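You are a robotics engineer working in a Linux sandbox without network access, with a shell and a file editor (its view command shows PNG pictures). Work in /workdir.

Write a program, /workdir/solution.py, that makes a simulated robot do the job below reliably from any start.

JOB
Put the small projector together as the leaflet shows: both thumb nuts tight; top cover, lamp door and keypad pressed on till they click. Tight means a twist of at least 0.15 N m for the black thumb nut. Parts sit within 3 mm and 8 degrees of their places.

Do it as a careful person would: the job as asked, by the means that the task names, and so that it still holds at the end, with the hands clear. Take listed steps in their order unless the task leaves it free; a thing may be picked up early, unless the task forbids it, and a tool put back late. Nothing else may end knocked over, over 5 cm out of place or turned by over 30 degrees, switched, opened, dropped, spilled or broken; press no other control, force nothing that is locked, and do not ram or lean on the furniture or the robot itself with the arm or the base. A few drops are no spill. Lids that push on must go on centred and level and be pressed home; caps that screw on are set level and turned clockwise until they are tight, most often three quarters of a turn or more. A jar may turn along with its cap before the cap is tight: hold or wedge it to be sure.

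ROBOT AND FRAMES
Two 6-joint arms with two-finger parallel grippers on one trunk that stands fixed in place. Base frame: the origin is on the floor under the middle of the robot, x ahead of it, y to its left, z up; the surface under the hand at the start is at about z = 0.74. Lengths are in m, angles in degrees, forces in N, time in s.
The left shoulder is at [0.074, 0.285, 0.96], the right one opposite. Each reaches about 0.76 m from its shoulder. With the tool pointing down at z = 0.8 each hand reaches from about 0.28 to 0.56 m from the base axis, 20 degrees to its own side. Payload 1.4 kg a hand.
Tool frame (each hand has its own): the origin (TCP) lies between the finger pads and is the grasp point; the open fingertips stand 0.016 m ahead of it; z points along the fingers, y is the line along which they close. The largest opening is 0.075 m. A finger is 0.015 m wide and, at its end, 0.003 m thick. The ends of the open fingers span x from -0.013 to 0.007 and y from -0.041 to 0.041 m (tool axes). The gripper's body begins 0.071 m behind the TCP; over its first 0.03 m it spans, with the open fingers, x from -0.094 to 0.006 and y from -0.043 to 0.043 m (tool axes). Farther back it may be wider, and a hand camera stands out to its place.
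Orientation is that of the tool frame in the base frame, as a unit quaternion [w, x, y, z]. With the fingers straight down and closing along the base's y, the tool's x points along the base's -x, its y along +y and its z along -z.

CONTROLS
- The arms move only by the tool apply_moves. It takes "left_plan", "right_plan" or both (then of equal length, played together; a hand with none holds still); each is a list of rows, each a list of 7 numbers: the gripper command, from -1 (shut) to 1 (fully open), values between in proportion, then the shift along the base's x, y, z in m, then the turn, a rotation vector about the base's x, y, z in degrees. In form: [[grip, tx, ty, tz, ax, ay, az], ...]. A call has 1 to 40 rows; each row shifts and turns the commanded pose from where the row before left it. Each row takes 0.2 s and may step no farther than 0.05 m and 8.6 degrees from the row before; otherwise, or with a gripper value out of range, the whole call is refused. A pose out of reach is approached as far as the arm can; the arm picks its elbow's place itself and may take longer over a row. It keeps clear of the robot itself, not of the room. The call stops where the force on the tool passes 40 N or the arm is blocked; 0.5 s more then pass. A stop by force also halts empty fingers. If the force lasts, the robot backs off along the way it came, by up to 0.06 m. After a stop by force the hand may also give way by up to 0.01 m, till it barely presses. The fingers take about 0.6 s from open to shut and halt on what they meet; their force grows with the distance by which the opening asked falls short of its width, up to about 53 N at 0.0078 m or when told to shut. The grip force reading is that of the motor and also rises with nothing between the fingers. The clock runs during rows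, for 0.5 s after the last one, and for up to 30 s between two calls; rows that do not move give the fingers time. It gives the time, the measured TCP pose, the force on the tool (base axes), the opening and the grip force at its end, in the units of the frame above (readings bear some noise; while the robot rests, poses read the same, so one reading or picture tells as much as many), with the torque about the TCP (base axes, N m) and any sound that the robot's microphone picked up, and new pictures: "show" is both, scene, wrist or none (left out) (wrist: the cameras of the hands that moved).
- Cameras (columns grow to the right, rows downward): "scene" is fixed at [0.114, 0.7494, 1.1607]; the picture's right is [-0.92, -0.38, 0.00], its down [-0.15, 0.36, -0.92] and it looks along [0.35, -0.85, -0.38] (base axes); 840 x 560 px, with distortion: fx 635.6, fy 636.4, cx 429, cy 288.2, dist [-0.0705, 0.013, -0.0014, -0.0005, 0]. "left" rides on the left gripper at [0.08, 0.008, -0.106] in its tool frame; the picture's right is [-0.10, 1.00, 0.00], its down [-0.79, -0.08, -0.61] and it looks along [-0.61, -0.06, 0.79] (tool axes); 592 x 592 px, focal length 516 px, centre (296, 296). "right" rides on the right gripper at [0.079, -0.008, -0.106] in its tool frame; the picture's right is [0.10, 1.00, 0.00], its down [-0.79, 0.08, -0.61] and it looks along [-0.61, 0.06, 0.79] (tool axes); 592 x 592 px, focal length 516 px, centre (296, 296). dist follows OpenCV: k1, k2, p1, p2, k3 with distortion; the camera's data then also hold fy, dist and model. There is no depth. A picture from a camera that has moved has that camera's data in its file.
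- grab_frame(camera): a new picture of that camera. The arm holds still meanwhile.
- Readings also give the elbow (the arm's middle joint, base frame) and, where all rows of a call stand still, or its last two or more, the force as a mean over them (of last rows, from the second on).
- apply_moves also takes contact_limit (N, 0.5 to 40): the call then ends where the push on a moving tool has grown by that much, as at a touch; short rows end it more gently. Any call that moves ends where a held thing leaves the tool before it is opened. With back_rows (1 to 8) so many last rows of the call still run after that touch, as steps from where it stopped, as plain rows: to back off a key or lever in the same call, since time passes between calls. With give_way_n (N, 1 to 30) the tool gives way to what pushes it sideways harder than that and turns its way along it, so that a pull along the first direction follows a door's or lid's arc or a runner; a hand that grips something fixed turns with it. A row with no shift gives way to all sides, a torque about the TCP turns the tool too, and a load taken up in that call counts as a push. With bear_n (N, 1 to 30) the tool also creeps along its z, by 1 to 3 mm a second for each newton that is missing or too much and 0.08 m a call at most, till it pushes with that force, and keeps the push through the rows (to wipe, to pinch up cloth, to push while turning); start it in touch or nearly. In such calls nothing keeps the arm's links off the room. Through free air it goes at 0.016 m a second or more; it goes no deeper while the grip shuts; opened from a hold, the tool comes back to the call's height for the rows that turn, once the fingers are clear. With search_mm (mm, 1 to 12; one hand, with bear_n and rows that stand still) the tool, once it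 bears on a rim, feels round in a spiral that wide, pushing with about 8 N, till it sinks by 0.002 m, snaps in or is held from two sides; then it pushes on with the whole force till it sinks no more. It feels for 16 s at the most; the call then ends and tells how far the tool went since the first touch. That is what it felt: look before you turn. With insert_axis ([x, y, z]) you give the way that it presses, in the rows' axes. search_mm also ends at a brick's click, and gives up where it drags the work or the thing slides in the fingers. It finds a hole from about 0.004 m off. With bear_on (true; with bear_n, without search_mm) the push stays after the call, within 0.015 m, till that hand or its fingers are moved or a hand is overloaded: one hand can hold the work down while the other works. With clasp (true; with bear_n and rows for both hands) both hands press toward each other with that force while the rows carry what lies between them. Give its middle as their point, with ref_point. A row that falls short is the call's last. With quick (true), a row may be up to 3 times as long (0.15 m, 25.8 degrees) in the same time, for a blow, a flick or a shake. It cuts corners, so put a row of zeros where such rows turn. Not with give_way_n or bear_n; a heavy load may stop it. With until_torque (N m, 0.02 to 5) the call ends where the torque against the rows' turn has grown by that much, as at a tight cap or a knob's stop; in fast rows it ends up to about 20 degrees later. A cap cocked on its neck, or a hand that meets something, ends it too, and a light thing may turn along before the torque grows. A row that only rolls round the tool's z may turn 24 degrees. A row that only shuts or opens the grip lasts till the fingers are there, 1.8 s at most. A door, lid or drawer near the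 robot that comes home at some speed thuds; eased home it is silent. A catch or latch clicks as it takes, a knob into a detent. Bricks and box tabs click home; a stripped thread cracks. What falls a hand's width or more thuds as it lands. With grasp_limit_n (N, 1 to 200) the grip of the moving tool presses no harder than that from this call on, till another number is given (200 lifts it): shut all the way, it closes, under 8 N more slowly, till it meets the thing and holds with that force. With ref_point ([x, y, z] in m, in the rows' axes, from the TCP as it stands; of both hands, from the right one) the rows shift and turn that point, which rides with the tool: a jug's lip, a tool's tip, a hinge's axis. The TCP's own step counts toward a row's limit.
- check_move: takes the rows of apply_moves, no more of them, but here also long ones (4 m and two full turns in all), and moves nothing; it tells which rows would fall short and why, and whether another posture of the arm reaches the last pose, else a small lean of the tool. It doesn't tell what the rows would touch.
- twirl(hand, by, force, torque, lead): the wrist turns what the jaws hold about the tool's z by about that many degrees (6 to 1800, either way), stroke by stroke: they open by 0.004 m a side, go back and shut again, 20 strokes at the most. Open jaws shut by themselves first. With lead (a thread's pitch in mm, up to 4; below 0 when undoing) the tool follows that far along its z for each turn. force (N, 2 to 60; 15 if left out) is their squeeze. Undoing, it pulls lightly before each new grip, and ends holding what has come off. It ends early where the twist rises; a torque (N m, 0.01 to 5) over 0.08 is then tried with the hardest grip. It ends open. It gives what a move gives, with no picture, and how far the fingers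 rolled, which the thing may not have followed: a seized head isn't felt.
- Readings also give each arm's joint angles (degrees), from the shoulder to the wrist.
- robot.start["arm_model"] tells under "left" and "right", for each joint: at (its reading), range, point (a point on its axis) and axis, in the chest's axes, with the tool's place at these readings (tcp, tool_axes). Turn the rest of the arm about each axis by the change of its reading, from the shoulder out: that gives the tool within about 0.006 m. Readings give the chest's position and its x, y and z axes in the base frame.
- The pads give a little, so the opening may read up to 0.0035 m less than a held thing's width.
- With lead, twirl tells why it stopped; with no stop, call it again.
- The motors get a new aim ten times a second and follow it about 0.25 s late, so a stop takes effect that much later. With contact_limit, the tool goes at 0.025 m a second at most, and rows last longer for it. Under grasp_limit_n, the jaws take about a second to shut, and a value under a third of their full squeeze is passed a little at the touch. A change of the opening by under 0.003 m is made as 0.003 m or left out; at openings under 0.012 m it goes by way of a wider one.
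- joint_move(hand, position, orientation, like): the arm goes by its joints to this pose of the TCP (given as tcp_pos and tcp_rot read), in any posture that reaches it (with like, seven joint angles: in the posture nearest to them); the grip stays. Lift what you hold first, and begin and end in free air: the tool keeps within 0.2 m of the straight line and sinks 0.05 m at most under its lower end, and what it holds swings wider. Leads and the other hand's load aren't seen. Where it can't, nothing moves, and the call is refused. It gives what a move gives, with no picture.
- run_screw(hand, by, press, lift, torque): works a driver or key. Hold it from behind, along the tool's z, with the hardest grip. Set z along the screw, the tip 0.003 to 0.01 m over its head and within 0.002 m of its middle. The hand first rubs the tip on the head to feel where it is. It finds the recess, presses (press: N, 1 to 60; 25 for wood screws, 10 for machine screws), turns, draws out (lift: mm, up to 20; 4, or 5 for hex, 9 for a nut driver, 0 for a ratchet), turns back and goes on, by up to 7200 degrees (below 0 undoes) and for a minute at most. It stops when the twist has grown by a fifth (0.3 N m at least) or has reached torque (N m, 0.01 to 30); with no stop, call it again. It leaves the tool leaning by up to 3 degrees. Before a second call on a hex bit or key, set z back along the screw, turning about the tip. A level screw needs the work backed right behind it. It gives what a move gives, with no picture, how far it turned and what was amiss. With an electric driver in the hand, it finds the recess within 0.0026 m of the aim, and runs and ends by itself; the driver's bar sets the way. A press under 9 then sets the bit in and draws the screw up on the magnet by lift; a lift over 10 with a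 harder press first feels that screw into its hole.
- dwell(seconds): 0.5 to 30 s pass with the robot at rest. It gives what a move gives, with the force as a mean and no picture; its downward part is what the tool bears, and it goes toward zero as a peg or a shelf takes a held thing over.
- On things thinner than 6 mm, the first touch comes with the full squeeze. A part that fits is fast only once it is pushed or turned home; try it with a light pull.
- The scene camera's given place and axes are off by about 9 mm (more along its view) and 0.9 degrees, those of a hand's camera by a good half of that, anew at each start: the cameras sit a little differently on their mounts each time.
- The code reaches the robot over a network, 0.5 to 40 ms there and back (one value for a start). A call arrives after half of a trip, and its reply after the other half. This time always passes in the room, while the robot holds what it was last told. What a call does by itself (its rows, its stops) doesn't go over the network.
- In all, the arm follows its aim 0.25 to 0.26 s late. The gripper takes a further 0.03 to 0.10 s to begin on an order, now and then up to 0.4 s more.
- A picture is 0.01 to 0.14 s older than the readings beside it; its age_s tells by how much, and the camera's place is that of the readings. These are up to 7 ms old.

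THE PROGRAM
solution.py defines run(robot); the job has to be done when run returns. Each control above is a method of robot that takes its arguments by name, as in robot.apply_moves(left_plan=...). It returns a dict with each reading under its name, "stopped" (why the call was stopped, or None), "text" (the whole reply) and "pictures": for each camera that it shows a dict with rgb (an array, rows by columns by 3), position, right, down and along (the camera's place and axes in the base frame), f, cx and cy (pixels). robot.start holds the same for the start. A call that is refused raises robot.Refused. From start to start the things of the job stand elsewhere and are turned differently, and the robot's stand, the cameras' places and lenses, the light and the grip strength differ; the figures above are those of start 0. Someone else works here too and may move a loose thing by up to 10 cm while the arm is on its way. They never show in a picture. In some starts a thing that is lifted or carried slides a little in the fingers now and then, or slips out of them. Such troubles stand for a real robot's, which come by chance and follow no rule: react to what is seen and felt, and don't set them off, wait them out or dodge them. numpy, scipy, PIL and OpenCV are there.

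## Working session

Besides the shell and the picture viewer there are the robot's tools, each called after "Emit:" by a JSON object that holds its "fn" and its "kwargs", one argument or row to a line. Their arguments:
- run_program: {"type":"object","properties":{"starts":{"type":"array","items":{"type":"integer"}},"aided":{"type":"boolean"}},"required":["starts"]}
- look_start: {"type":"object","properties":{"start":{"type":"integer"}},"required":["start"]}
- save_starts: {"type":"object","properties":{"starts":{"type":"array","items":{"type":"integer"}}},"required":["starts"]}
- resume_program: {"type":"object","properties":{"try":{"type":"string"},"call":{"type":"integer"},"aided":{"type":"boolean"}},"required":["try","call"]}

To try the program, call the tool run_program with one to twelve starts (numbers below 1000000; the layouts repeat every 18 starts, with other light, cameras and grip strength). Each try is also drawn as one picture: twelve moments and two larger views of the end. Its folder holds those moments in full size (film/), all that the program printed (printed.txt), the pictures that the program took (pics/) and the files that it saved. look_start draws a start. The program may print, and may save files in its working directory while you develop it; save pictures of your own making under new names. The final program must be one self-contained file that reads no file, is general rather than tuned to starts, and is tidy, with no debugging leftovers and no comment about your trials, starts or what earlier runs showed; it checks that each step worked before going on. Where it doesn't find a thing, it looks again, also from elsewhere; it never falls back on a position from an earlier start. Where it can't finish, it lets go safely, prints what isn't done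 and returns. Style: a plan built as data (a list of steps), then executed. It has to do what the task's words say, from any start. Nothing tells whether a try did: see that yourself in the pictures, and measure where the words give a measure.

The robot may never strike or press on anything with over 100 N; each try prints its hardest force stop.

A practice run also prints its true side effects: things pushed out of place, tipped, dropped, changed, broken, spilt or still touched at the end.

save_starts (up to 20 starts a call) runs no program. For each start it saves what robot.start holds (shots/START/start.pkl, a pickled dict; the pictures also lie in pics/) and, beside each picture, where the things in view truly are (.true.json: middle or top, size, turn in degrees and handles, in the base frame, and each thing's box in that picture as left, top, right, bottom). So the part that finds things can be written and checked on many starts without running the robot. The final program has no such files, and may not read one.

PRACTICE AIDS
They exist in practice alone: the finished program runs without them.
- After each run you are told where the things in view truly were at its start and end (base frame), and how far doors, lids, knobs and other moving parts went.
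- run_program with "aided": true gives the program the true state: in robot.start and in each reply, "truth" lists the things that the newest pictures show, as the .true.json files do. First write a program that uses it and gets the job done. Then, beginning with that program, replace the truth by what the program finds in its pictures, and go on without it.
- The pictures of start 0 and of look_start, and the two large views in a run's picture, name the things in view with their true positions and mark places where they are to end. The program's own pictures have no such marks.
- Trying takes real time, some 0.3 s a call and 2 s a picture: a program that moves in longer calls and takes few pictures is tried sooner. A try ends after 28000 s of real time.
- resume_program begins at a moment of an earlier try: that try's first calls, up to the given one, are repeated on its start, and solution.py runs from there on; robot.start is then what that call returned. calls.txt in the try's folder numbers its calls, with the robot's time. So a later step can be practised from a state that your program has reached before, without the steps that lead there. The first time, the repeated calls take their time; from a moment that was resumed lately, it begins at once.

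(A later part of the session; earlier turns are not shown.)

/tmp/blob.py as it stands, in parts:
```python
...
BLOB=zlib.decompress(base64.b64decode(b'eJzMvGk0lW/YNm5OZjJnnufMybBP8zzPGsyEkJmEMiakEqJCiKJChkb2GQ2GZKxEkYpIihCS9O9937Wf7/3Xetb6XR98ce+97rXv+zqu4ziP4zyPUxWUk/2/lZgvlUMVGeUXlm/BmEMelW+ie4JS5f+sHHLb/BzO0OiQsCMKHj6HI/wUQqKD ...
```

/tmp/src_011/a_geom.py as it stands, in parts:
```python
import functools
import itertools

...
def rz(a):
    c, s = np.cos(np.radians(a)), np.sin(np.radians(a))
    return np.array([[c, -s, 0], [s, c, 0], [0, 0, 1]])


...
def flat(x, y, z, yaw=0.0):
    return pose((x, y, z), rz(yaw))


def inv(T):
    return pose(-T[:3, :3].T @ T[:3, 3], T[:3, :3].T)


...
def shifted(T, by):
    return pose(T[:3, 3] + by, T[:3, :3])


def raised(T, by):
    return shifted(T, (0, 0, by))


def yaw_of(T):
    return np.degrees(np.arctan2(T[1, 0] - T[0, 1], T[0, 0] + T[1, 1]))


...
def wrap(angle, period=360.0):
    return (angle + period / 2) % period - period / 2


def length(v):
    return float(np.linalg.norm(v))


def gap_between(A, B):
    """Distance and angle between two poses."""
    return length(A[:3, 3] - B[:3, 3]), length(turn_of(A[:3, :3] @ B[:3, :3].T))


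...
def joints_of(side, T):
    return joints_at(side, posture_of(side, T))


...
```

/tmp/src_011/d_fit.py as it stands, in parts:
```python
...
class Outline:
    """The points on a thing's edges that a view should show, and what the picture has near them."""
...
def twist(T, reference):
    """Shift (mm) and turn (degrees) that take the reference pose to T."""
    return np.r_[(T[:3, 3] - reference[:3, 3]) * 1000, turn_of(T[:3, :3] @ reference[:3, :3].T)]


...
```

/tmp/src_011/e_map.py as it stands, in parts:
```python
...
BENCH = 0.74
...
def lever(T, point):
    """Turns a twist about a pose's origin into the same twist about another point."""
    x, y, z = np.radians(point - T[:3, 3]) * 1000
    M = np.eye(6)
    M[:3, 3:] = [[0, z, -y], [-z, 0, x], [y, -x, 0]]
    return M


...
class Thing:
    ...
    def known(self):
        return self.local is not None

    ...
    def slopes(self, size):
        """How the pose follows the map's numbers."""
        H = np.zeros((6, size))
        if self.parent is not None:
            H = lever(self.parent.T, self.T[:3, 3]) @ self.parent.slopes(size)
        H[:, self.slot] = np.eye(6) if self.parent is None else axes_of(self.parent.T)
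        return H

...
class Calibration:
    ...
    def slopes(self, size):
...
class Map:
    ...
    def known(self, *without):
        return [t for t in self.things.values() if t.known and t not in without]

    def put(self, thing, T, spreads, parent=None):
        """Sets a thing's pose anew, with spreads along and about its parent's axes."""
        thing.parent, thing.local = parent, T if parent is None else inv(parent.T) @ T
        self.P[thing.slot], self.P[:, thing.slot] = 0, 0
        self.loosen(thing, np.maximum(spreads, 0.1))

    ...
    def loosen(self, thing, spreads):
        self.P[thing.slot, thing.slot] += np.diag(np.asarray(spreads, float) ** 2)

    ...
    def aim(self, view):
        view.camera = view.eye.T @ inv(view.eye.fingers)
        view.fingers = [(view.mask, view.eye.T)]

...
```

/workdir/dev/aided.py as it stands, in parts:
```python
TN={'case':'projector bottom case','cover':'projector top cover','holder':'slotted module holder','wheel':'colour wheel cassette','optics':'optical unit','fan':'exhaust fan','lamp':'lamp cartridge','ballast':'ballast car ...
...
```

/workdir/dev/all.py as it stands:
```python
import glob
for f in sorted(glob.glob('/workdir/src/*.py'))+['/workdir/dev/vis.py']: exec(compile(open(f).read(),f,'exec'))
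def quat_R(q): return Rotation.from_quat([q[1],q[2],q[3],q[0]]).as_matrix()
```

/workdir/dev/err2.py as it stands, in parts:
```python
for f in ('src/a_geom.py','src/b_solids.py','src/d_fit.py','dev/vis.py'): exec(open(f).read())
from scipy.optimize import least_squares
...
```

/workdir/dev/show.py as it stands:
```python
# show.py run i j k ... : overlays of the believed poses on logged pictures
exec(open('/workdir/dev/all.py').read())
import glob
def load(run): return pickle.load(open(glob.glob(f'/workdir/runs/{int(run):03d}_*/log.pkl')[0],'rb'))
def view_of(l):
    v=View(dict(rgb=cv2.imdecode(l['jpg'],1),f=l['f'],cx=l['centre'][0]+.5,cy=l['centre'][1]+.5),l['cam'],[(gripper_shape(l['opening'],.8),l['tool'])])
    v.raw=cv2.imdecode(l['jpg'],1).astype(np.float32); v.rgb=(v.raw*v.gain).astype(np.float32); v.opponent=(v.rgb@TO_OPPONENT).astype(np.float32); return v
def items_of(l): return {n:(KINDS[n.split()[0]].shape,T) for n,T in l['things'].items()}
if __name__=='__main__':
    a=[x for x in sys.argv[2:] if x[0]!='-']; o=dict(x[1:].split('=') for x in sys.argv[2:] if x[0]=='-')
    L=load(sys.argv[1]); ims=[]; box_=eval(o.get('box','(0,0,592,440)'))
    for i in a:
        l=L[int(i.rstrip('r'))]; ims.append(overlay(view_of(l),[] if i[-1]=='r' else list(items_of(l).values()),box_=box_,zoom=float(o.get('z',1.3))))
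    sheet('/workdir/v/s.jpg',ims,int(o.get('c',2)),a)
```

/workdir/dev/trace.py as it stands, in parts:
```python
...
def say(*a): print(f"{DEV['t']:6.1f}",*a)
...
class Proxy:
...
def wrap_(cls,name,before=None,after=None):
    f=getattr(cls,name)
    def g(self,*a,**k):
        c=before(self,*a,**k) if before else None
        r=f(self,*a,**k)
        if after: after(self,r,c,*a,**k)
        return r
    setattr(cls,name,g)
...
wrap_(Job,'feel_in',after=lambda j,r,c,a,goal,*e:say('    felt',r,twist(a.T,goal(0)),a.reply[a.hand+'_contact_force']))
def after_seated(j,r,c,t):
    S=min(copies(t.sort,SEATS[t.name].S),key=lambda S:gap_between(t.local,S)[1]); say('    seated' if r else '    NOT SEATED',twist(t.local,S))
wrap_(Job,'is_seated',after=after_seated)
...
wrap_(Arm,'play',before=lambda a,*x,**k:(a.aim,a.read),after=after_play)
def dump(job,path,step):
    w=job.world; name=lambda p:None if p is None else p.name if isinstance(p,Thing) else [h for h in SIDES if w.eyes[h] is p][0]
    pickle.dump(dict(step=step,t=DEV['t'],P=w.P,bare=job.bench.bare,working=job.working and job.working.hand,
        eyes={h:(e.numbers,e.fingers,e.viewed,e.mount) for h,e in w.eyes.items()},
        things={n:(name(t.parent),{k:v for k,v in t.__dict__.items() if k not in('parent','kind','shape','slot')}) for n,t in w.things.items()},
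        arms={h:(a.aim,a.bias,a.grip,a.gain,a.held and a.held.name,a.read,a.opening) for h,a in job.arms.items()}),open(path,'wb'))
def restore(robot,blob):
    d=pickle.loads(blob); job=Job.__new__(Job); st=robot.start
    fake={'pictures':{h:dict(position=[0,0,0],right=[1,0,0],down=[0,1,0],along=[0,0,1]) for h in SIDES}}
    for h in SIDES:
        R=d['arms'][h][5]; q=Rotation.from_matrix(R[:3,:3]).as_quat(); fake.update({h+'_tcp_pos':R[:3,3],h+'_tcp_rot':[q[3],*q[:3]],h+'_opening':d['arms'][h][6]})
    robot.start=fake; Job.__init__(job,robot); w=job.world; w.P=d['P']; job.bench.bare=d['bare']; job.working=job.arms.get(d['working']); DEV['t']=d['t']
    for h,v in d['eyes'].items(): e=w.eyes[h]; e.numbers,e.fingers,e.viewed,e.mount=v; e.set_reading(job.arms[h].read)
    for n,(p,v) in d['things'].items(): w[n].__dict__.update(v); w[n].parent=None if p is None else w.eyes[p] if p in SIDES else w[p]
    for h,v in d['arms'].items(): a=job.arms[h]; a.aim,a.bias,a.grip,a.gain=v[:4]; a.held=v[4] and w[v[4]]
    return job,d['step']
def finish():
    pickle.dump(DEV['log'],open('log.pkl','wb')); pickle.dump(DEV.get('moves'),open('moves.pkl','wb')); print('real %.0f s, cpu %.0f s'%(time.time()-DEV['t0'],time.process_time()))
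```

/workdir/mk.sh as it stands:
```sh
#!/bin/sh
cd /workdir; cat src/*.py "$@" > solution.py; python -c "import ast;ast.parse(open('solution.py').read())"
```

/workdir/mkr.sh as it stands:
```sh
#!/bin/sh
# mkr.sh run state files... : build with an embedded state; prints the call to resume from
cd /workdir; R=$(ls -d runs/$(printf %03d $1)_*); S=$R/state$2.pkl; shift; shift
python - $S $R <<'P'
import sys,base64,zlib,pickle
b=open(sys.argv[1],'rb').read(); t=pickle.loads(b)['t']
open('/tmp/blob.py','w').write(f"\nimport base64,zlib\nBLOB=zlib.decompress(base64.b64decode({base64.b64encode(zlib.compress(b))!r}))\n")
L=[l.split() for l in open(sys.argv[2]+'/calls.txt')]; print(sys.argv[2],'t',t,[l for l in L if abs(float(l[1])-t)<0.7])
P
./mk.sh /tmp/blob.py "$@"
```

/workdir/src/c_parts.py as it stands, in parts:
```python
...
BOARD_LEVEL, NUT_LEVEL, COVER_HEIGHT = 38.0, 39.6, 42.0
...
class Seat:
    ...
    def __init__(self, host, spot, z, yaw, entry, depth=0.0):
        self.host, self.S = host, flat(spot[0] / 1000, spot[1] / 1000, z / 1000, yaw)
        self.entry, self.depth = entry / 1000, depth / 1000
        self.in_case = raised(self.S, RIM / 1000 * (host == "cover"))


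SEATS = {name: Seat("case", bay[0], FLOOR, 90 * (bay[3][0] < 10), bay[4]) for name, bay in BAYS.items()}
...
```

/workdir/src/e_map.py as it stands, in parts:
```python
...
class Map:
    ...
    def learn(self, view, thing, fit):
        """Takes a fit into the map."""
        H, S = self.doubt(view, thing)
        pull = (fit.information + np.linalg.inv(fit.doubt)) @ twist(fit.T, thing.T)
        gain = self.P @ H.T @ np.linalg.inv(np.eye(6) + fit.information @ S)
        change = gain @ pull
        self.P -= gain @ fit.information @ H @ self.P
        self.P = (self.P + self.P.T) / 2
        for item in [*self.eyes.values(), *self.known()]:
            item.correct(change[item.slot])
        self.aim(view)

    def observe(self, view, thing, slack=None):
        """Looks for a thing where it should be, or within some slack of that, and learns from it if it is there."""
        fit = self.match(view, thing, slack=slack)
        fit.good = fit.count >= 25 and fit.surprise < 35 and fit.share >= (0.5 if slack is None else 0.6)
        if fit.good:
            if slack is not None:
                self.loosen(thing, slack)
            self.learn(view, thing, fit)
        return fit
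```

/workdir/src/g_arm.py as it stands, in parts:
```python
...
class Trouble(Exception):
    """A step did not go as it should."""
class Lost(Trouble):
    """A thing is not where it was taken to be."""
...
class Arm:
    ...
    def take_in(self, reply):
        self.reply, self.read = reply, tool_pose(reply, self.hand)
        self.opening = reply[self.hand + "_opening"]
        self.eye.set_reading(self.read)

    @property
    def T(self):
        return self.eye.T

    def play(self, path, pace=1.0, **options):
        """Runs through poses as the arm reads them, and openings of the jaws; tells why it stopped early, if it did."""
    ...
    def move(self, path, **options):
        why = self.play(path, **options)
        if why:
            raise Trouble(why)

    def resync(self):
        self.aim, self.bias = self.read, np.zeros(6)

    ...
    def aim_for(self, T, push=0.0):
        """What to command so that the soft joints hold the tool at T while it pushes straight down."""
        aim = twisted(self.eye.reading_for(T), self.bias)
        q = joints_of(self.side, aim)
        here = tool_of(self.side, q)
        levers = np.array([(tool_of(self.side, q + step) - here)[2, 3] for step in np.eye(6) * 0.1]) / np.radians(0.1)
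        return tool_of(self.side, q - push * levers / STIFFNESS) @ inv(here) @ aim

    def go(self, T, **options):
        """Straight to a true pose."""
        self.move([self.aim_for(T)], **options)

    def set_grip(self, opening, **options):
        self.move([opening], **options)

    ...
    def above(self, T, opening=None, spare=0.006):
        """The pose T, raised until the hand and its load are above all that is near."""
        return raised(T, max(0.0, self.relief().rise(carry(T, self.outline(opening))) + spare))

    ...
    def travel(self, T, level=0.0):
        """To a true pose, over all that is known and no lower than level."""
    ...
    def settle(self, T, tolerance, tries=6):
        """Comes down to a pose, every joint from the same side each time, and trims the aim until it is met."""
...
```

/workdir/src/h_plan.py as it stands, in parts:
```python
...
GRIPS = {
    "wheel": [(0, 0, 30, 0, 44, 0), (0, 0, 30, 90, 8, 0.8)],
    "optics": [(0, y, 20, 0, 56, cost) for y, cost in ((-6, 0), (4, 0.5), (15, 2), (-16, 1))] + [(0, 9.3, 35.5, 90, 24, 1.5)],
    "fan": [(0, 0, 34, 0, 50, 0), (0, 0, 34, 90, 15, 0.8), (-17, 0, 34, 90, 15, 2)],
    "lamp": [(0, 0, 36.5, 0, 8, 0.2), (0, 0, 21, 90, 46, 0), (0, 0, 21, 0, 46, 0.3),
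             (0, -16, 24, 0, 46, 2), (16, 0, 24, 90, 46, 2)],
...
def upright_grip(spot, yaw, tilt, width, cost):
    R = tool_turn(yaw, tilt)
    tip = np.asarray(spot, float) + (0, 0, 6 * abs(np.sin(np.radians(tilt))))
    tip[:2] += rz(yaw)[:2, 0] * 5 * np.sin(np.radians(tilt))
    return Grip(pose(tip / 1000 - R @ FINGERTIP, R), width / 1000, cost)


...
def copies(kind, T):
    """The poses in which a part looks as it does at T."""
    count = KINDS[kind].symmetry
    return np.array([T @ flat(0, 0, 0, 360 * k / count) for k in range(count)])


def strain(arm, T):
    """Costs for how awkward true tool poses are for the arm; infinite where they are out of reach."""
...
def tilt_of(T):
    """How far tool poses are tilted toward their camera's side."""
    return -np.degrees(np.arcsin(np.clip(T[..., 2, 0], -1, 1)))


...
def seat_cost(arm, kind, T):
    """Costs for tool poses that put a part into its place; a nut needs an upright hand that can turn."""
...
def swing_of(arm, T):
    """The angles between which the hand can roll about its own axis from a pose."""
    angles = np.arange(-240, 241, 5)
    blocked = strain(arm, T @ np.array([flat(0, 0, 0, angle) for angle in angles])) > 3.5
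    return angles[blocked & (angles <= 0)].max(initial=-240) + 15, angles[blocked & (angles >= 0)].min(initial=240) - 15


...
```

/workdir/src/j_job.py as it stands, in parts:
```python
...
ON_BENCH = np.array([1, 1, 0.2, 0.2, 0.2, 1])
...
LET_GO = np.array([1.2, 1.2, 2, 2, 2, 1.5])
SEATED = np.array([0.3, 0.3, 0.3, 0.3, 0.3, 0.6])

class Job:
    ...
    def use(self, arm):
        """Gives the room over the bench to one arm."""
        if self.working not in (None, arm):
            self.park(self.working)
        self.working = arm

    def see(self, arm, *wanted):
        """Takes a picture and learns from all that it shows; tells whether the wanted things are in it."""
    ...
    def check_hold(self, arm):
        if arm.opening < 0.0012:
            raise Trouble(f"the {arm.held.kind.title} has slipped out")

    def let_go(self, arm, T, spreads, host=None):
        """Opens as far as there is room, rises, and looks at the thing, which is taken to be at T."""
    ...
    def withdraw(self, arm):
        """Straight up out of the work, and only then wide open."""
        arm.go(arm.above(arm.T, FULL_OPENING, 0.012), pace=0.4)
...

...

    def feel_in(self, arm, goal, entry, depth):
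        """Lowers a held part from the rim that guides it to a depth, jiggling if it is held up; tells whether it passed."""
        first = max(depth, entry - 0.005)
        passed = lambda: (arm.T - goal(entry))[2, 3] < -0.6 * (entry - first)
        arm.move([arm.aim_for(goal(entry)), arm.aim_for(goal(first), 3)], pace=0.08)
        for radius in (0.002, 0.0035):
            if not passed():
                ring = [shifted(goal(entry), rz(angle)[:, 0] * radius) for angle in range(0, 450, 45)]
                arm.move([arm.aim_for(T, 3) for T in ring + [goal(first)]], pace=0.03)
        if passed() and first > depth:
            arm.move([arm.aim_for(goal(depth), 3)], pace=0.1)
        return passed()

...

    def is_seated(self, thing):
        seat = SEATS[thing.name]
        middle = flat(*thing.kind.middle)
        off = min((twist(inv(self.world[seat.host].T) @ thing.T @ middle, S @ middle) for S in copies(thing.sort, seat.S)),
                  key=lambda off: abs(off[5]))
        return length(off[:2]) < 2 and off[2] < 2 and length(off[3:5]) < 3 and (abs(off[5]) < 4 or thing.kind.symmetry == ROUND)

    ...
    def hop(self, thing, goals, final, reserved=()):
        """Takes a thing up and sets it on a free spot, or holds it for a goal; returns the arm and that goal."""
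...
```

```bash
cd /workdir && python - <<'E'
p='src/e_map.py'; s=open(p).read()
s=s.replace('''    def observe(self, view, thing, slack=None):''','''    def relation(self, thing, host, S):
        """How far (mm) a thing is from the pose S on its host, with the slopes and the covariance of that."""
        size = len(self.P)
        H = (thing.slopes(size) - lever(host.T, thing.T[:3, 3]) @ host.slopes(size))[:3]
        return twist(thing.T, host.T @ S)[:3], H, H @ self.P @ H.T

    def could_be_at(self, thing, host, S):
        off, _, spread = self.relation(thing, host, S)
        return off @ np.linalg.solve(spread + np.eye(3) * 0.45 ** 2, off) < 9

    def touches(self, thing, host, S):
        """Learns that a thing is as high as the pose S on its host."""
        off, H, spread = self.relation(thing, host, S)
        gain = self.P @ H[2] / (spread[2, 2] + 0.3 ** 2)
        self.P -= np.outer(gain, H[2] @ self.P)
        self.correct(-gain * off[2])

    def flex(self, eye):
        """Allows for the give of an arm that bears on something."""
        part = np.arange(eye.slot.stop - 6, eye.slot.stop - 3)
        self.P[part, part] += 1.5 ** 2

    def observe(self, view, thing, slack=None):''')
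s=s.replace('''        for item in [*self.eyes.values(), *self.known()]:
            item.correct(change[item.slot])
        self.aim(view)
''','''        self.correct(change)
        self.aim(view)

    def correct(self, change):
        for item in [*self.eyes.values(), *self.known()]:
            item.correct(change[item.slot])
''')
open(p,'w').write(s)

p='src/g_arm.py'; s=open(p).read()
s=s.replace('''        self.opening = reply[self.hand + "_opening"]
''','''        self.opening = reply[self.hand + "_opening"]
        self.force, self.torque = (reply[self.hand + name][2] for name in ("_contact_force", "_wrist_torque"))
''')
open(p,'w').write(s)
p='dev/trace.py'; s=open(p).read()
s=s.replace("h+'_opening':d['arms'][h][6]})","h+'_opening':d['arms'][h][6],h+'_contact_force':[0,0,0],h+'_wrist_torque':[0,0,0]})")
s=s.replace("def dump(job","""wrap_(Map,'could_be_at',after=lambda w,r,c,t,h,S:say('    could be',r,w.relation(t,h,S)[0],np.sqrt(np.diag(w.relation(t,h,S)[2]))))
wrap_(Job,'stir',after=lambda j,r,c,a,T,*x:say('    stirred',twist(a.T,T),a.force))
wrap_(Job,'stroke',after=lambda j,r,c,a,at,*x:say('    stroke',r,twist(a.T,at(r[0])),a.force,a.torque,'%.1f'%(a.opening*1000)))
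wrap_(Job,'snug_up',after=lambda j,r,c,a,*x:say('    snug',r,a.torque))
def dump(job""",1)
open(p,'w').write(s)

p='src/j_job.py'; s=open(p).read()
old=s[s.index('    def feel_in('):s.index('    def is_seated(')]
new='''    def stir(self, arm, T, radius):
        """Bears lightly on a rim and moves in a widening spiral, so that what is held can drop in."""
        turns = np.arange(1, 25) / 8
        path = [shifted(T, rz(360 * t)[:, 0] * radius * (1 + t) / 4) for t in turns] + [T]
        arm.move([arm.aim_for(P, 3) for P in path], pace=0.2)

    def feel_in(self, arm, goal, S):
        """Lowers the held part past the rim that guides it; if it stays on the rim, learns from that."""
        thing, world = arm.held, self.world
        seat, host = SEATS[thing.name], world[SEATS[thing.name].host]
        first = max(seat.depth, seat.entry - 0.005)
        below_rim = lambda: (goal(seat.entry) - arm.T)[2, 3] > 0.0038
        arm.move([arm.aim_for(goal(seat.entry)), arm.aim_for(goal(first), 3)], pace=0.08)
        if not below_rim() or seat.shallow:
            self.stir(arm, goal(first), 0.005)
        if below_rim() and not seat.shallow:
            arm.move([arm.aim_for(goal(seat.depth), 3)], pace=0.1)
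            return True
        world.flex(arm.eye)
        world.loosen(world["case"], ON_BENCH * (1, 1, 0, 0, 0, 0.5))
        if self.see(arm, thing, host) and seat.shallow and world.could_be_at(thing, host, raised(S, seat.depth)):
            return True
        world.touches(thing, host, raised(S, seat.entry))
        return False

    def line_up(self, arm, S):
        """Brings the held part over its place; returns the tool's pose as a function of the part's height."""
        thing = arm.held
        seat = SEATS[thing.name]
        host, case = self.world[seat.host], self.world["case"]
        goal = lambda height: raised(host.T @ S, height) @ inv(thing.local)
        aside = (goal(0) @ thing.local - goal(0))[:3, 3] * (0.75, 0.75, 0) * (thing.sort == "cover")
        arm.travel(arm.above(shifted(goal(seat.entry), aside), spare=0.014))
        self.check_hold(arm)
        self.world.loosen(case, ON_BENCH * (0.5, 0.5, 0, 0, 0, 0.3))
        if not self.see(arm, host):
            raise Lost(case)
        if aside.any():
            arm.go(shifted(arm.T, -aside), pace=0.4)
        arm.settle(goal(seat.entry + 0.006), 0.9, 3)
        self.see(arm)
        return goal

    def insert(self, arm, S):
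        thing = arm.held
        seat = SEATS[thing.name]
        host = self.world[seat.host]
        goal = self.line_up(arm, S)
        for _ in range(3):
            arm.settle(goal(seat.entry + 0.004), 0.35, 7)
            if self.feel_in(arm, goal, S):
                break
            arm.go(raised(arm.T, 0.007), pace=0.1)
        else:
            raise Trouble(f"the {thing.kind.title} does not go in")
        if thing.sort == "nut":
            G = inv(thing.local)
            at = lambda angle: raised(host.T @ S @ flat(0, 0, 0, -angle), seat.depth) @ G
            S = S @ flat(0, 0, 0, -self.stroke(arm, at, swing_of(arm, at(0))[1])[0])
            goal = lambda height: raised(host.T @ S, height) @ G
        arm.go(goal(max(seat.depth, (arm.T - goal(0))[2, 3])))
        self.world.loosen(self.world["case"], ON_BENCH * (1, 1, 0, 0, 0, 0.5))
        rest = raised(S, seat.depth * seat.shallow)
        if not self.let_go(arm, host.T @ rest, LET_GO, host):
            raise Lost(thing)
        if self.is_seated(thing, rest):
            self.world.put(thing, host.T @ rest, SEATED, host)
            thing.fitted = True

    def stroke(self, arm, at, span):
        """Turns a nut clockwise, bearing down so that the case stays put; tells how far, and whether it got stiff."""
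        path = [arm.aim_for(at(angle), 6) for angle in np.linspace(0, span, int(span / 14) + 2)]
        stiff = arm.play([0.0] + path, pace=2, until_torque=0.13, grasp_limit_n=21) is not None
        if abs(arm.opening - 0.0215) > 0.003:
            raise Trouble("the fingers lost the thumb nut")
        return wrap(yaw_of(at(0) @ inv(arm.T)) - 120) + 120, stiff or arm.torque > 0.2

    def snug_up(self, arm, at, angles):
        """Turns on in small steps with a firm grip; tells whether the wrist came to bear the twist that is due."""
        arm.set_grip(0.0, grasp_limit_n=36)
        for angle in angles:
            arm.move([arm.aim_for(at(angle), 8)])
            if arm.torque > TIGHT_READING:
                return True
        return False

'''
s=s.replace(old,new)
old=s[s.index('    def is_seated('):s.index('        return length(off[:2]) < 2')]
new='''    def is_seated(self, thing, rest):
        middle = flat(*thing.kind.middle)
        off = min((twist(thing.local @ middle, S @ middle) for S in copies(thing.sort, rest)), key=lambda off: abs(off[5]))
'''
s=s.replace(old,new)
s=s.replace('''SEATED = np''','''TIGHT_READING, PITCH = 0.33, 0.0008
SEATED = np''')
s+='''
    def tighten(self, name):
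        """Runs a thumb nut down its stud, stroke by stroke, and tightens it."""
        nut, case, seat = self.world[name], self.world["case"], SEATS[name]
        G, options = upright_grip(GRIPS["nut"][0][:3], 0, 0, 0, 0).G, []
        for arm in self.arms.values():
            for S in copies("nut", seat.S)[::2]:
                first, last = swing_of(arm, case.T @ S @ G)
                options.append((last - first + 40 * (arm is self.working), arm, S @ flat(0, 0, 0, -first), last - first))
        _, arm, S, span = max(options, key=lambda option: option[0])
        if span < 30:
            raise Trouble("no hand can turn at the stud")
        at = lambda angle: raised(case.T @ S @ flat(0, 0, 0, -angle), (nut.local - S)[2, 3]) @ G
        self.use(arm)
        arm.grip = 0.04
        arm.travel(arm.above(at(0)))
        for _ in range(int(3400 / span) + 2):
            self.world.loosen(case, ON_BENCH * (1.5, 1.5, 0, 0, 0, 1))
            if not self.see(arm, case):
                raise Lost(case)
            arm.settle(at(0), 1.8, 3)
            angle, stiff = self.stroke(arm, at, span)
            tight = stiff and self.snug_up(arm, at, np.arange(angle + 1, min(angle + 30, span + 10), 2))
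            nut.local[2, 3] = max(seat.S[2, 3], nut.local[2, 3] - PITCH * angle / 360 - tight)
            arm.move([arm.aim_for(at(wrap(yaw_of(at(0) @ inv(arm.T)) - 120) + 120)), 0.04])
            if tight:
                self.withdraw(arm)
                return True
            arm.move([arm.aim_for(raised(at(back), 0.003)) for back in np.linspace(angle, 0, int(angle / 22) + 2)], pace=3)
        raise Trouble("the thumb nut does not get tight")
'''
open(p,'w').write(s)
p='src/c_parts.py'; s=open(p).read()
s=s.replace('''        self.entry, self.depth = entry / 1000, depth / 1000
''','''        self.entry, self.depth, self.shallow = entry / 1000, depth / 1000, entry - depth < 4.5
''')
open(p,'w').write(s)
p='dev/trace.py'; s=open(p).read()
s=s.replace("def after_seated(j,r,c,t):\n    S=min(copies(t.sort,SEATS[t.name].S)","def after_seated(j,r,c,t,rest):\n    S=min(copies(t.sort,rest)")
open(p,'w').write(s)
E
cat > dev/e13.py <<'E'
def nuts_truth(job):
    tr=job.robot.grab_frame(camera='scene')['truth']; c=[t for t in tr if t['name']==TN['case']]
    say('   T case',[(t['centre'][:2],t['yaw']) for t in c],[(t['name'][-5:],t['centre'],t['yaw'],t['tilt'],t['foot_top_z']) for t in tr if t['name'] in(TN['nut'],TN['cover'],TN['door'],TN['keypad']) and t['centre'][2]>.77])
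def show(arm,tag,T):
    h=arm.hand; say(tag,twist(arm.T,T),arm.reply[h+'_contact_force'],arm.reply[h+'_wrist_torque'])
def press(job,thing,spot,top=30):
    yaws=np.arange(0,360,15); opts=[]
    for arm in job.arms.values():
        for tilt in(0,10,20,30):
            for yaw in yaws:
                G=upright_grip(spot,yaw,tilt,0,0).G; opts.append((float(strain(arm,thing.T@G))+((tilt-20*(thing.name=='door'))/15)**2+.5*(arm is not job.working),arm,G))
    c,arm,G=min(opts,key=lambda o:o[0]); job.use(arm); say('  PRESS',thing.name,arm.hand,'tilt %.0f'%tilt_of(G),joints_of(arm.side,thing.T@G))
    arm.travel(raised(thing.T@G,.03)); job.see(arm,thing); arm.set_grip(0.0); arm.settle(raised(thing.T@G,.006),1,3); T=thing.T@G
    for f in range(2,top+1,4):
        why=arm.play([arm.aim_for(T,f)],pace=.3); show(arm,'   push %d'%f,T)
        if why: break
    arm.go(T,pace=.4); show(arm,'   eased',T); job.withdraw(arm); job.see(arm); nuts_truth(job)
def put_on(job,n):
    t=job.world[n]; seat=SEATS[n]; host=job.world[seat.host]; goal=None
    while goal is None: arm,goal=job.hop(t,lambda:copies(t.sort,host.T@seat.S),lambda a,P:seat_cost(a,t.sort,P))
    S=min(copies(t.sort,seat.S),key=lambda S:gap_between(host.T@S,goal)[1]); goal=job.line_up(arm,S); arm.settle(goal(seat.entry+.004),.35,7)
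    arm.move([arm.aim_for(goal(seat.entry)),arm.aim_for(goal(.002),3)],pace=.08); show(arm,'  down',goal(0)); nuts_truth(job)
    job.stir(arm,goal(.002),.005); nuts_truth(job); job.see(arm)
    z=(arm.T-goal(0))[2,3]+.001; arm.go(goal(z)); job.let_go(arm,raised(host.T@S,z),LET_GO,host); say('  rests',twist(t.local,S)); nuts_truth(job)
def run(robot):
    robot=Proxy(robot); job,_=restore(robot,BLOB); w=job.world
    try:
        for a in job.arms.values(): a.resync()
        for n in('spacer 1','spacer 2','video'): w[n].local[2,3]+=.001
        w['keypad'].last=flat(.32,.09,BENCH); w['door'].last=flat(.426,.39,BENCH)
        for n,spot,k in(('cover',(0,5,COVER_HEIGHT),23),('keypad',(0,0,12.7),24),('door',(0,0,18),25)):
            put_on(job,n); press(job,w[n],spot); dump(job,f'state{k}.pkl',k)
    except Exception: traceback.print_exc(file=__import__('sys').stdout)
    finally: finish()
E
./mkr.sh 11 13 dev/trace.py dev/aided.py dev/e13.py
```

```text
runs/011_start10 t 736.4 [['459', '736.4', 's', 'apply_moves'], ['460', '736.4', 's', 'grab_frame'], ['461', '736.9', 's', 'grab_frame']]
```

Emit:
{"fn": "resume_program", "kwargs": {
  "try": "runs/011_start10",
  "call": 460,
  "aided": true
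}}

```text
start 10: the program ran to its end; ended at 785 s after 23 calls; force stops 0; side effects: none; picture: runs/016_start10/film.png
truly, at the start (base frame, m): projector bottom case middle [0.445, -0.05, 0.764], turned -90.0 degrees; optical unit middle [0.444, -0.214, 0.761], turned -88.0 degrees; colour wheel cassette middle [0.331, -0.294, 0.771], turned 0.0 degrees; lamp cartridge middle [0.568, -0.22, 0.764], turned 42.0 degrees; exhaust fan middle [0.305, -0.457, 0.765], turned -8.0 degrees; lamp blower middle [0.318, -0.109, 0.748], turned -55.0 degrees; ballast card middle [0.474, -0.324, 0.758], turned 32.0 degrees; mains board middle [0.414, -0.52, 0.752], turned 99.0 degrees; small loudspeaker middle [0.563, -0.328, 0.755], turned -65.0 degrees; pleated filter middle [0.33, -0.21, 0.769], turned 0.0 degrees; video board middle [0.579, -0.006, 0.748], turned 85.0 degrees; board spacer middle [0.387, 0.088, 0.752], turned 98.0 degrees; board spacer middle [0.369, 0.167, 0.752], turned -121.0 degrees; black thumb nut middle [0.323, 0.031, 0.749], turned 172.0 degrees; black thumb nut middle [0.347, 0.307, 0.749], turned 65.0 degrees; projector top cover middle [0.542, 0.188, 0.761], turned 85.0 degrees
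truly, at the end (base frame, m): projector bottom case middle [0.441, -0.078, 0.764], turned 120.0 degrees; optical unit middle [0.464, -0.025, 0.769], turned 120.0 degrees; colour wheel cassette middle [0.469, -0.071, 0.771], turned -150.0 degrees; lamp cartridge middle [0.493, -0.101, 0.772], turned 120.0 degrees; exhaust fan middle [0.511, -0.14, 0.773], turned -150.0 degrees; lamp blower middle [0.449, -0.15, 0.756], turned 30.0 degrees; ballast card middle [0.416, -0.161, 0.766], turned 120.0 degrees; mains board middle [0.4, -0.078, 0.76], turned -60.0 degrees; small loudspeaker middle [0.365, -0.018, 0.763], turned -150.0 degrees; pleated filter middle [0.422, 0.013, 0.769], turned -151.0 degrees; video board middle [0.4, -0.078, 0.786], turned -60.0 degrees; board spacer middle [0.373, -0.033, 0.766], turned -119.0 degrees; black thumb nut middle [0.323, 0.031, 0.749], turned 172.0 degrees; black thumb nut middle [0.347, 0.307, 0.749], turned 65.0 degrees; projector top cover middle [0.437, 0.154, 0.768], turned 165.0 degrees; lamp door middle [0.426, 0.391, 0.749], turned 148.0 degrees
 736.4   PICK cover left at [542.2 188.2] tilt 10 w 27
 749.8     see#0 cover 0.89/340 d2.3,0.1
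 754.9     settled [ 0.   0.8  0.1  0.1 -0.   0.3] 5s
 755.8     descended [ 2.1 -1.   0.9  0.1 -0.   0.2]
 757.0     closed 26.6 45.6
 757.9     see#1 cover 0.83/275 d1.8,0.3
 757.9   SET cover [436. 156.] 165
 763.2     see#2 cover 0.86/276 d0.3,0.3 | case 0.75/408 d0.4,0.0
 766.7     settled [-1.2  1.5 -0.5  0.2  0.2 -0. ] 4s
 768.8     descended [-4.2  2.9 -8.5  0.9  0.8 -0.1]
 772.0     see#3 case 0.60/237 d1.5,0.1 | cover 0.62/289 d4.2,0.3
 772.0   PICK cover right at [444.4 151.6] tilt -10 w 27
 785.0     see#4 case 0.57/466 d1.4,0.0 | cover 0.33/354 d1.0,0.2 REJ | cover~ 0.40/372 d13.4,0.3 REJ
Traceback (most recent call last):
  File "solution.py", line 1916, in run
    put_on(job,n); press(job,w[n],spot); dump(job,f'state{k}.pkl',k)
    ~~~~~~^^^^^^^
  File "solution.py", line 1904, in put_on
    while goal is None: arm,goal=job.hop(t,lambda:copies(t.sort,host.T@seat.S),lambda a,P:seat_cost(a,t.sort,P))
                                 ~~~~~~~^^^^^^^^^^^^^^^^^^^^^^^^^^^^^^^^^^^^^^^^^^^^^^^^^^^^^^^^^^^^^^^^^^^^^^^^
  File "solution.py", line 1690, in hop
    self.pick(arm, thing, grip, start)
    ~~~~~~~~~^^^^^^^^^^^^^^^^^^^^^^^^^
  File "solution.py", line 1785, in g
    r=f(self,*a,**k)
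  File "solution.py", line 1526, in pick
    raise Lost(thing)
<run_path>.Lost: the top cover is not where it was
real 48 s, cpu 4 s
```

```bash
cd /workdir
python dev/show.py 16 2 4 -z=1.0 -box='(0,0,592,592)'
```

```text
(no output)
```

View /workdir/v/s.jpg

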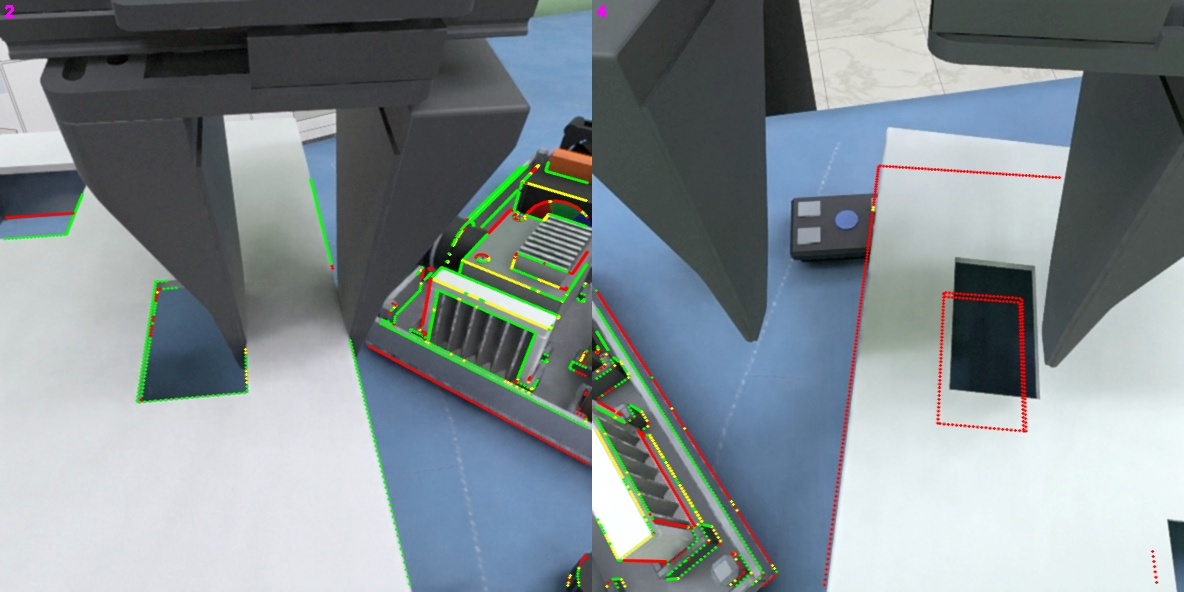

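```bash
cd /workdir && sed -i "s/w\['keypad'\].last=flat(.32,.09,BENCH); w\['door'\].last=flat(.426,.39,BENCH)/w.put(w['keypad'],flat(.325,.092,BENCH,-96),ON_BENCH); w.put(w['door'],flat(.426,.391,BENCH,148),ON_BENCH)/" dev/e13.py && ./mkr.sh 11 13 dev/trace.py dev/aided.py dev/e13.py
```

```text
runs/011_start10 t 736.4 [['459', '736.4', 's', 'apply_moves'], ['460', '736.4', 's', 'grab_frame'], ['461', '736.9', 's', 'grab_frame']]
```

Emit:
{"fn": "resume_program", "kwargs": {
  "try": "runs/011_start10",
  "call": 460,
  "aided": true
}}

```text
start 10: the program ran to its end; ended at 762 s after 11 calls; force stops 0; side effects: mini cover is still touched; picture: runs/017_start10/film.png
truly, at the start (base frame, m): projector bottom case middle [0.445, -0.05, 0.764], turned -90.0 degrees; optical unit middle [0.444, -0.214, 0.761], turned -88.0 degrees; colour wheel cassette middle [0.331, -0.294, 0.771], turned 0.0 degrees; lamp cartridge middle [0.568, -0.22, 0.764], turned 42.0 degrees; exhaust fan middle [0.305, -0.457, 0.765], turned -8.0 degrees; lamp blower middle [0.318, -0.109, 0.748], turned -55.0 degrees; ballast card middle [0.474, -0.324, 0.758], turned 32.0 degrees; mains board middle [0.414, -0.52, 0.752], turned 99.0 degrees; small loudspeaker middle [0.563, -0.328, 0.755], turned -65.0 degrees; pleated filter middle [0.33, -0.21, 0.769], turned 0.0 degrees; video board middle [0.579, -0.006, 0.748], turned 85.0 degrees; board spacer middle [0.387, 0.088, 0.752], turned 98.0 degrees; board spacer middle [0.369, 0.167, 0.752], turned -121.0 degrees; black thumb nut middle [0.323, 0.031, 0.749], turned 172.0 degrees; black thumb nut middle [0.347, 0.307, 0.749], turned 65.0 degrees; projector top cover middle [0.542, 0.188, 0.761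], turned 85.0 degrees
truly, at the end (base frame, m): projector bottom case middle [0.441, -0.078, 0.764], turned 120.0 degrees; optical unit middle [0.464, -0.025, 0.769], turned 120.0 degrees; colour wheel cassette middle [0.469, -0.071, 0.771], turned -150.0 degrees; lamp cartridge middle [0.493, -0.101, 0.772], turned 120.0 degrees; exhaust fan middle [0.511, -0.14, 0.773], turned -150.0 degrees; lamp blower middle [0.449, -0.15, 0.756], turned 30.0 degrees; ballast card middle [0.416, -0.161, 0.766], turned 120.0 degrees; mains board middle [0.4, -0.078, 0.76], turned -60.0 degrees; small loudspeaker middle [0.365, -0.018, 0.763], turned -150.0 degrees; pleated filter middle [0.422, 0.013, 0.769], turned -151.0 degrees; video board middle [0.4, -0.078, 0.786], turned -60.0 degrees; board spacer middle [0.373, -0.033, 0.766], turned -119.0 degrees; black thumb nut middle [0.323, 0.031, 0.749], turned 172.0 degrees; black thumb nut middle [0.347, 0.307, 0.749], turned 65.0 degrees; projector top cover middle [0.486, -0.062, 0.842], turned 119.0 degrees; lamp door middle [0.426, 0.391, 0.749], turned 148.0 degrees
 736.4   PICK cover left at [542.2 188.2] tilt 10 w 27
 749.9     see#0 cover 0.88/354 d2.9,0.1 | keypad 0.93/37 d0.3,0.1
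 755.0     settled [-0.4 -0.2 -0.7 -0.   0.3  0. ] 5s
 755.9     descended [ 0.8 -1.2 -0.8 -0.   0.3  0. ]
 757.0     closed 26.6 45.2
 758.0     see#1 cover 0.81/281 d2.6,0.2 | keypad 0.88/324 d0.9,0.8
 761.9       ! apply_moves {} {'left hand out of reach, approached as far as the arm can': "row 15 (row 15: the arm can't take that pose from this posture; short by 0.016 m and 0.0 degrees)"}
Traceback (most recent call last):
  File "solution.py", line 1916, in run
    put_on(job,n); press(job,w[n],spot); dump(job,f'state{k}.pkl',k)
    ~~~~~~^^^^^^^
  File "solution.py", line 1905, in put_on
    S=min(copies(t.sort,seat.S),key=lambda S:gap_between(host.T@S,goal)[1]); goal=job.line_up(arm,S); arm.settle(goal(seat.entry+.004),.35,7)
                                                                                  ~~~~~~~~~~~^^^^^^^
  File "solution.py", line 1607, in line_up
    arm.travel(arm.above(shifted(goal(seat.entry), aside), spare=0.014))
    ~~~~~~~~~~^^^^^^^^^^^^^^^^^^^^^^^^^^^^^^^^^^^^^^^^^^^^^^^^^^^^^^^^^^
  File "solution.py", line 1127, in travel
    self.move(path + [goal])
    ~~~~~~~~~^^^^^^^^^^^^^^^
  File "solution.py", line 1057, in move
    raise Trouble(why)
<run_path>.Trouble: row 15 (row 15: the arm can't take that pose from this posture; short by 0.016 m and 0.0 degrees)
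real 18 s, cpu 2 s
```

```bash
cd /workdir && python - <<'E'
p='src/j_job.py'; s=open(p).read()
s=s.replace('''        aside = (goal(0) @ thing.local - goal(0))[:3, 3] * (0.75, 0.75, 0) * (thing.sort == "cover")
        arm.travel(arm.above(shifted(goal(seat.entry), aside), spare=0.014))
''','''        over = arm.above(goal(seat.entry), spare=0.014)
        arm.travel(self.peek(arm, over) if thing.sort == "cover" else over)
''')
s=s.replace('''        if aside.any():
            arm.go(shifted(arm.T, -aside), pace=0.4)
''','''        if thing.sort == "cover":
            arm.go(over, pace=0.4)
''')
s=s.replace('''    def line_up(self''','''    def peek(self, arm, T):
        """A pose beside T from which the camera sees as much as it can of the case past what is held."""
        view, case = copy.copy(self.view), self.world["case"]

        def seen(P):
            view.camera, view.fingers = P @ inv(arm.eye.fingers), [(view.mask, P)]
            return Outline(view, case.shape, case.T, [(arm.held.shape, P @ arm.held.local)]).trust.sum()

        beside = [arm.above(shifted(T, rz(angle)[:, 0] * far)) for angle in range(0, 360, 30) for far in (0.03, 0.06)]
        return max([T] + [P for P in beside if strain(arm, P) < 4], key=seen)

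    def line_up(self''')
open(p,'w').write(s)
p='src/a_geom.py'; s=open(p).read()
s=s.replace("import functools\n","import copy\nimport functools\n")
open(p,'w').write(s)
E
./mkr.sh 11 13 dev/trace.py dev/aided.py dev/e13.py
```

```text
runs/011_start10 t 736.4 [['459', '736.4', 's', 'apply_moves'], ['460', '736.4', 's', 'grab_frame'], ['461', '736.9', 's', 'grab_frame']]
```

Emit:
{"fn": "resume_program", "kwargs": {
  "try": "runs/011_start10",
  "call": 460,
  "aided": true
}}

```text
start 10: the program ran to its end; ended at 1076 s after 240 calls; force stops 0; side effects: none; picture: runs/018_start10/film.png
truly, at the start (base frame, m): projector bottom case middle [0.445, -0.05, 0.764], turned -90.0 degrees; optical unit middle [0.444, -0.214, 0.761], turned -88.0 degrees; colour wheel cassette middle [0.331, -0.294, 0.771], turned 0.0 degrees; lamp cartridge middle [0.568, -0.22, 0.764], turned 42.0 degrees; exhaust fan middle [0.305, -0.457, 0.765], turned -8.0 degrees; lamp blower middle [0.318, -0.109, 0.748], turned -55.0 degrees; ballast card middle [0.474, -0.324, 0.758], turned 32.0 degrees; mains board middle [0.414, -0.52, 0.752], turned 99.0 degrees; small loudspeaker middle [0.563, -0.328, 0.755], turned -65.0 degrees; pleated filter middle [0.33, -0.21, 0.769], turned 0.0 degrees; video board middle [0.579, -0.006, 0.748], turned 85.0 degrees; board spacer middle [0.387, 0.088, 0.752], turned 98.0 degrees; board spacer middle [0.369, 0.167, 0.752], turned -121.0 degrees; black thumb nut middle [0.323, 0.031, 0.749], turned 172.0 degrees; black thumb nut middle [0.347, 0.307, 0.749], turned 65.0 degrees; projector top cover middle [0.542, 0.188, 0.761], turned 85.0 degrees
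truly, at the end (base frame, m): projector bottom case middle [0.441, -0.078, 0.764], turned 120.0 degrees; black thumb nut middle [0.323, 0.031, 0.749], turned 172.0 degrees; black thumb nut middle [0.347, 0.307, 0.749], turned 65.0 degrees; projector top cover middle [0.441, -0.078, 0.786], turned 120.0 degrees; lamp door middle [0.493, -0.101, 0.81], turned 120.0 degrees; keypad middle [0.396, -0.071, 0.811], turned -61.0 degrees; slotted module holder middle [0.33, -0.294, 0.748], turned -89.0 degrees; small projector leaflet middle [0.772, 0.086, 0.873], turned -85.0 degrees
1037.2     settled [ 1.1  1.4  1.6  0.3 -0.2  0.2] 11s
1039.0   down [-1.7  1.4  2.9  0.   0.4  0.2] [-1.8, -0.9, 2.0] [0.02, 0.04, -0.02]
1039.0    T case [([0.441, -0.078], 120.0)] [('cover', [0.441, -0.078, 0.786], 120.0, 0, [0.764, 0.807]), (' door', [0.493, -0.101, 0.812], 120.0, 0, [0.802, 0.821]), ('eypad', [0.396, -0.071, 0.811], -61.0, 7, [0.802, 0.82])]
1044.6     stirred [-0.2  1.   1.  -0.1  0.7  0.3] 3.8
1044.6    T case [([0.441, -0.078], 120.0)] [('cover', [0.441, -0.078, 0.786], 120.0, 0, [0.764, 0.807]), (' door', [0.493, -0.101, 0.812], 120.0, 1, [0.802, 0.821]), ('eypad', [0.396, -0.071, 0.811], -61.0, 7, [0.802, 0.82])]
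1044.6     see#36 door 0.78/337 d0.4,0.2 | cover 0.78/137 d0.5,0.1 | keypad 0.81/212 d0.3,0.0
1048.8     see#37 cover 0.97/133 s10 d1.7,0.2 | door 0.83/377 d1.5,0.4 | keypad 0.36/61 d0.2,0.2 REJ
1048.8   rests [-1.3 -0.1  3.7  0.3 -0.2  0.1]
1048.8    T case [([0.441, -0.078], 120.0)] [('cover', [0.441, -0.078, 0.786], 120.0, 0, [0.764, 0.807]), (' door', [0.493, -0.101, 0.812], 120.0, 0, [0.802, 0.821]), ('eypad', [0.396, -0.071, 0.811], -61.0, 7, [0.802, 0.82])]
1048.8   PRESS door right tilt 20 [ 26.6  48.4  66.8  58.8 108.8  71. ]
1055.7     see#38 cover 0.84/244 d0.5,0.1 | door 0.55/451 s20 d2.4,0.7
1059.4     closed 0.0 41.4
1064.0     settled [ 2.2  0.6  5.2  0.2 -0.3 -0.2] 5s
1064.8    push 2 [-2.8 -0.9 -1.5 -0.   0.9  0.1] [-0.3, 0.5, 1.4] [-0.02, 0.02, -0.01]
1065.7    push 6 [-4.1  0.8 -2.4 -0.3  1.   0.3] [4.6, 2.4, 5.4] [0.0, 0.11, 0.05]
1066.6    push 10 [-4.  -0.8 -3.5 -0.1  1.3  0.2] [0.3, 1.0, 7.1] [0.01, -0.02, -0.01]
1067.7    push 14 [-5.7  0.  -4.7 -0.3  1.6  0.4] [-2.3, -1.3, 10.3] [-0.01, 0.05, 0.02]
1068.6    push 18 [-6.3 -0.4 -5.7 -0.2  1.8  0.4] [4.1, 2.7, 14.2] [-0.06, 0.08, 0.02]
1069.6       ! apply_moves {} {'heard': 'snap'}
1069.6    push 22 [-6.  -1.3 -7.9 -0.1  1.9  0.3] [2.8, 1.8, 18.8] [0.0, 0.02, 0.03]
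1070.5    push 26 [ -8.1  -2.  -10.    0.    2.3   0.3] [1.5, 0.7, 21.4] [-0.05, 0.06, -0.01]
1071.4    push 30 [ -8.9  -1.1 -10.9  -0.1   2.6   0.3] [-0.1, 0.1, 24.8] [-0.04, 0.08, 0.04]
1073.4    eased [-0.  -0.3  0.8  0.3  0.6 -0.3] [-3.9, -3.2, -1.2] [0.03, -0.09, -0.01]
1075.3     see#39 cover 0.88/219 d1.4,0.1 | door 0.56/450 s23 d1.3,0.3
1075.3    T case [([0.441, -0.078], 120.0)] [('cover', [0.441, -0.078, 0.786], 120.0, 0, [0.764, 0.807]), (' door', [0.493, -0.101, 0.81], 120.0, 0, [0.801, 0.82]), ('eypad', [0.396, -0.071, 0.811], -61.0, 7, [0.802, 0.82])]
real 406 s, cpu 16 s
```

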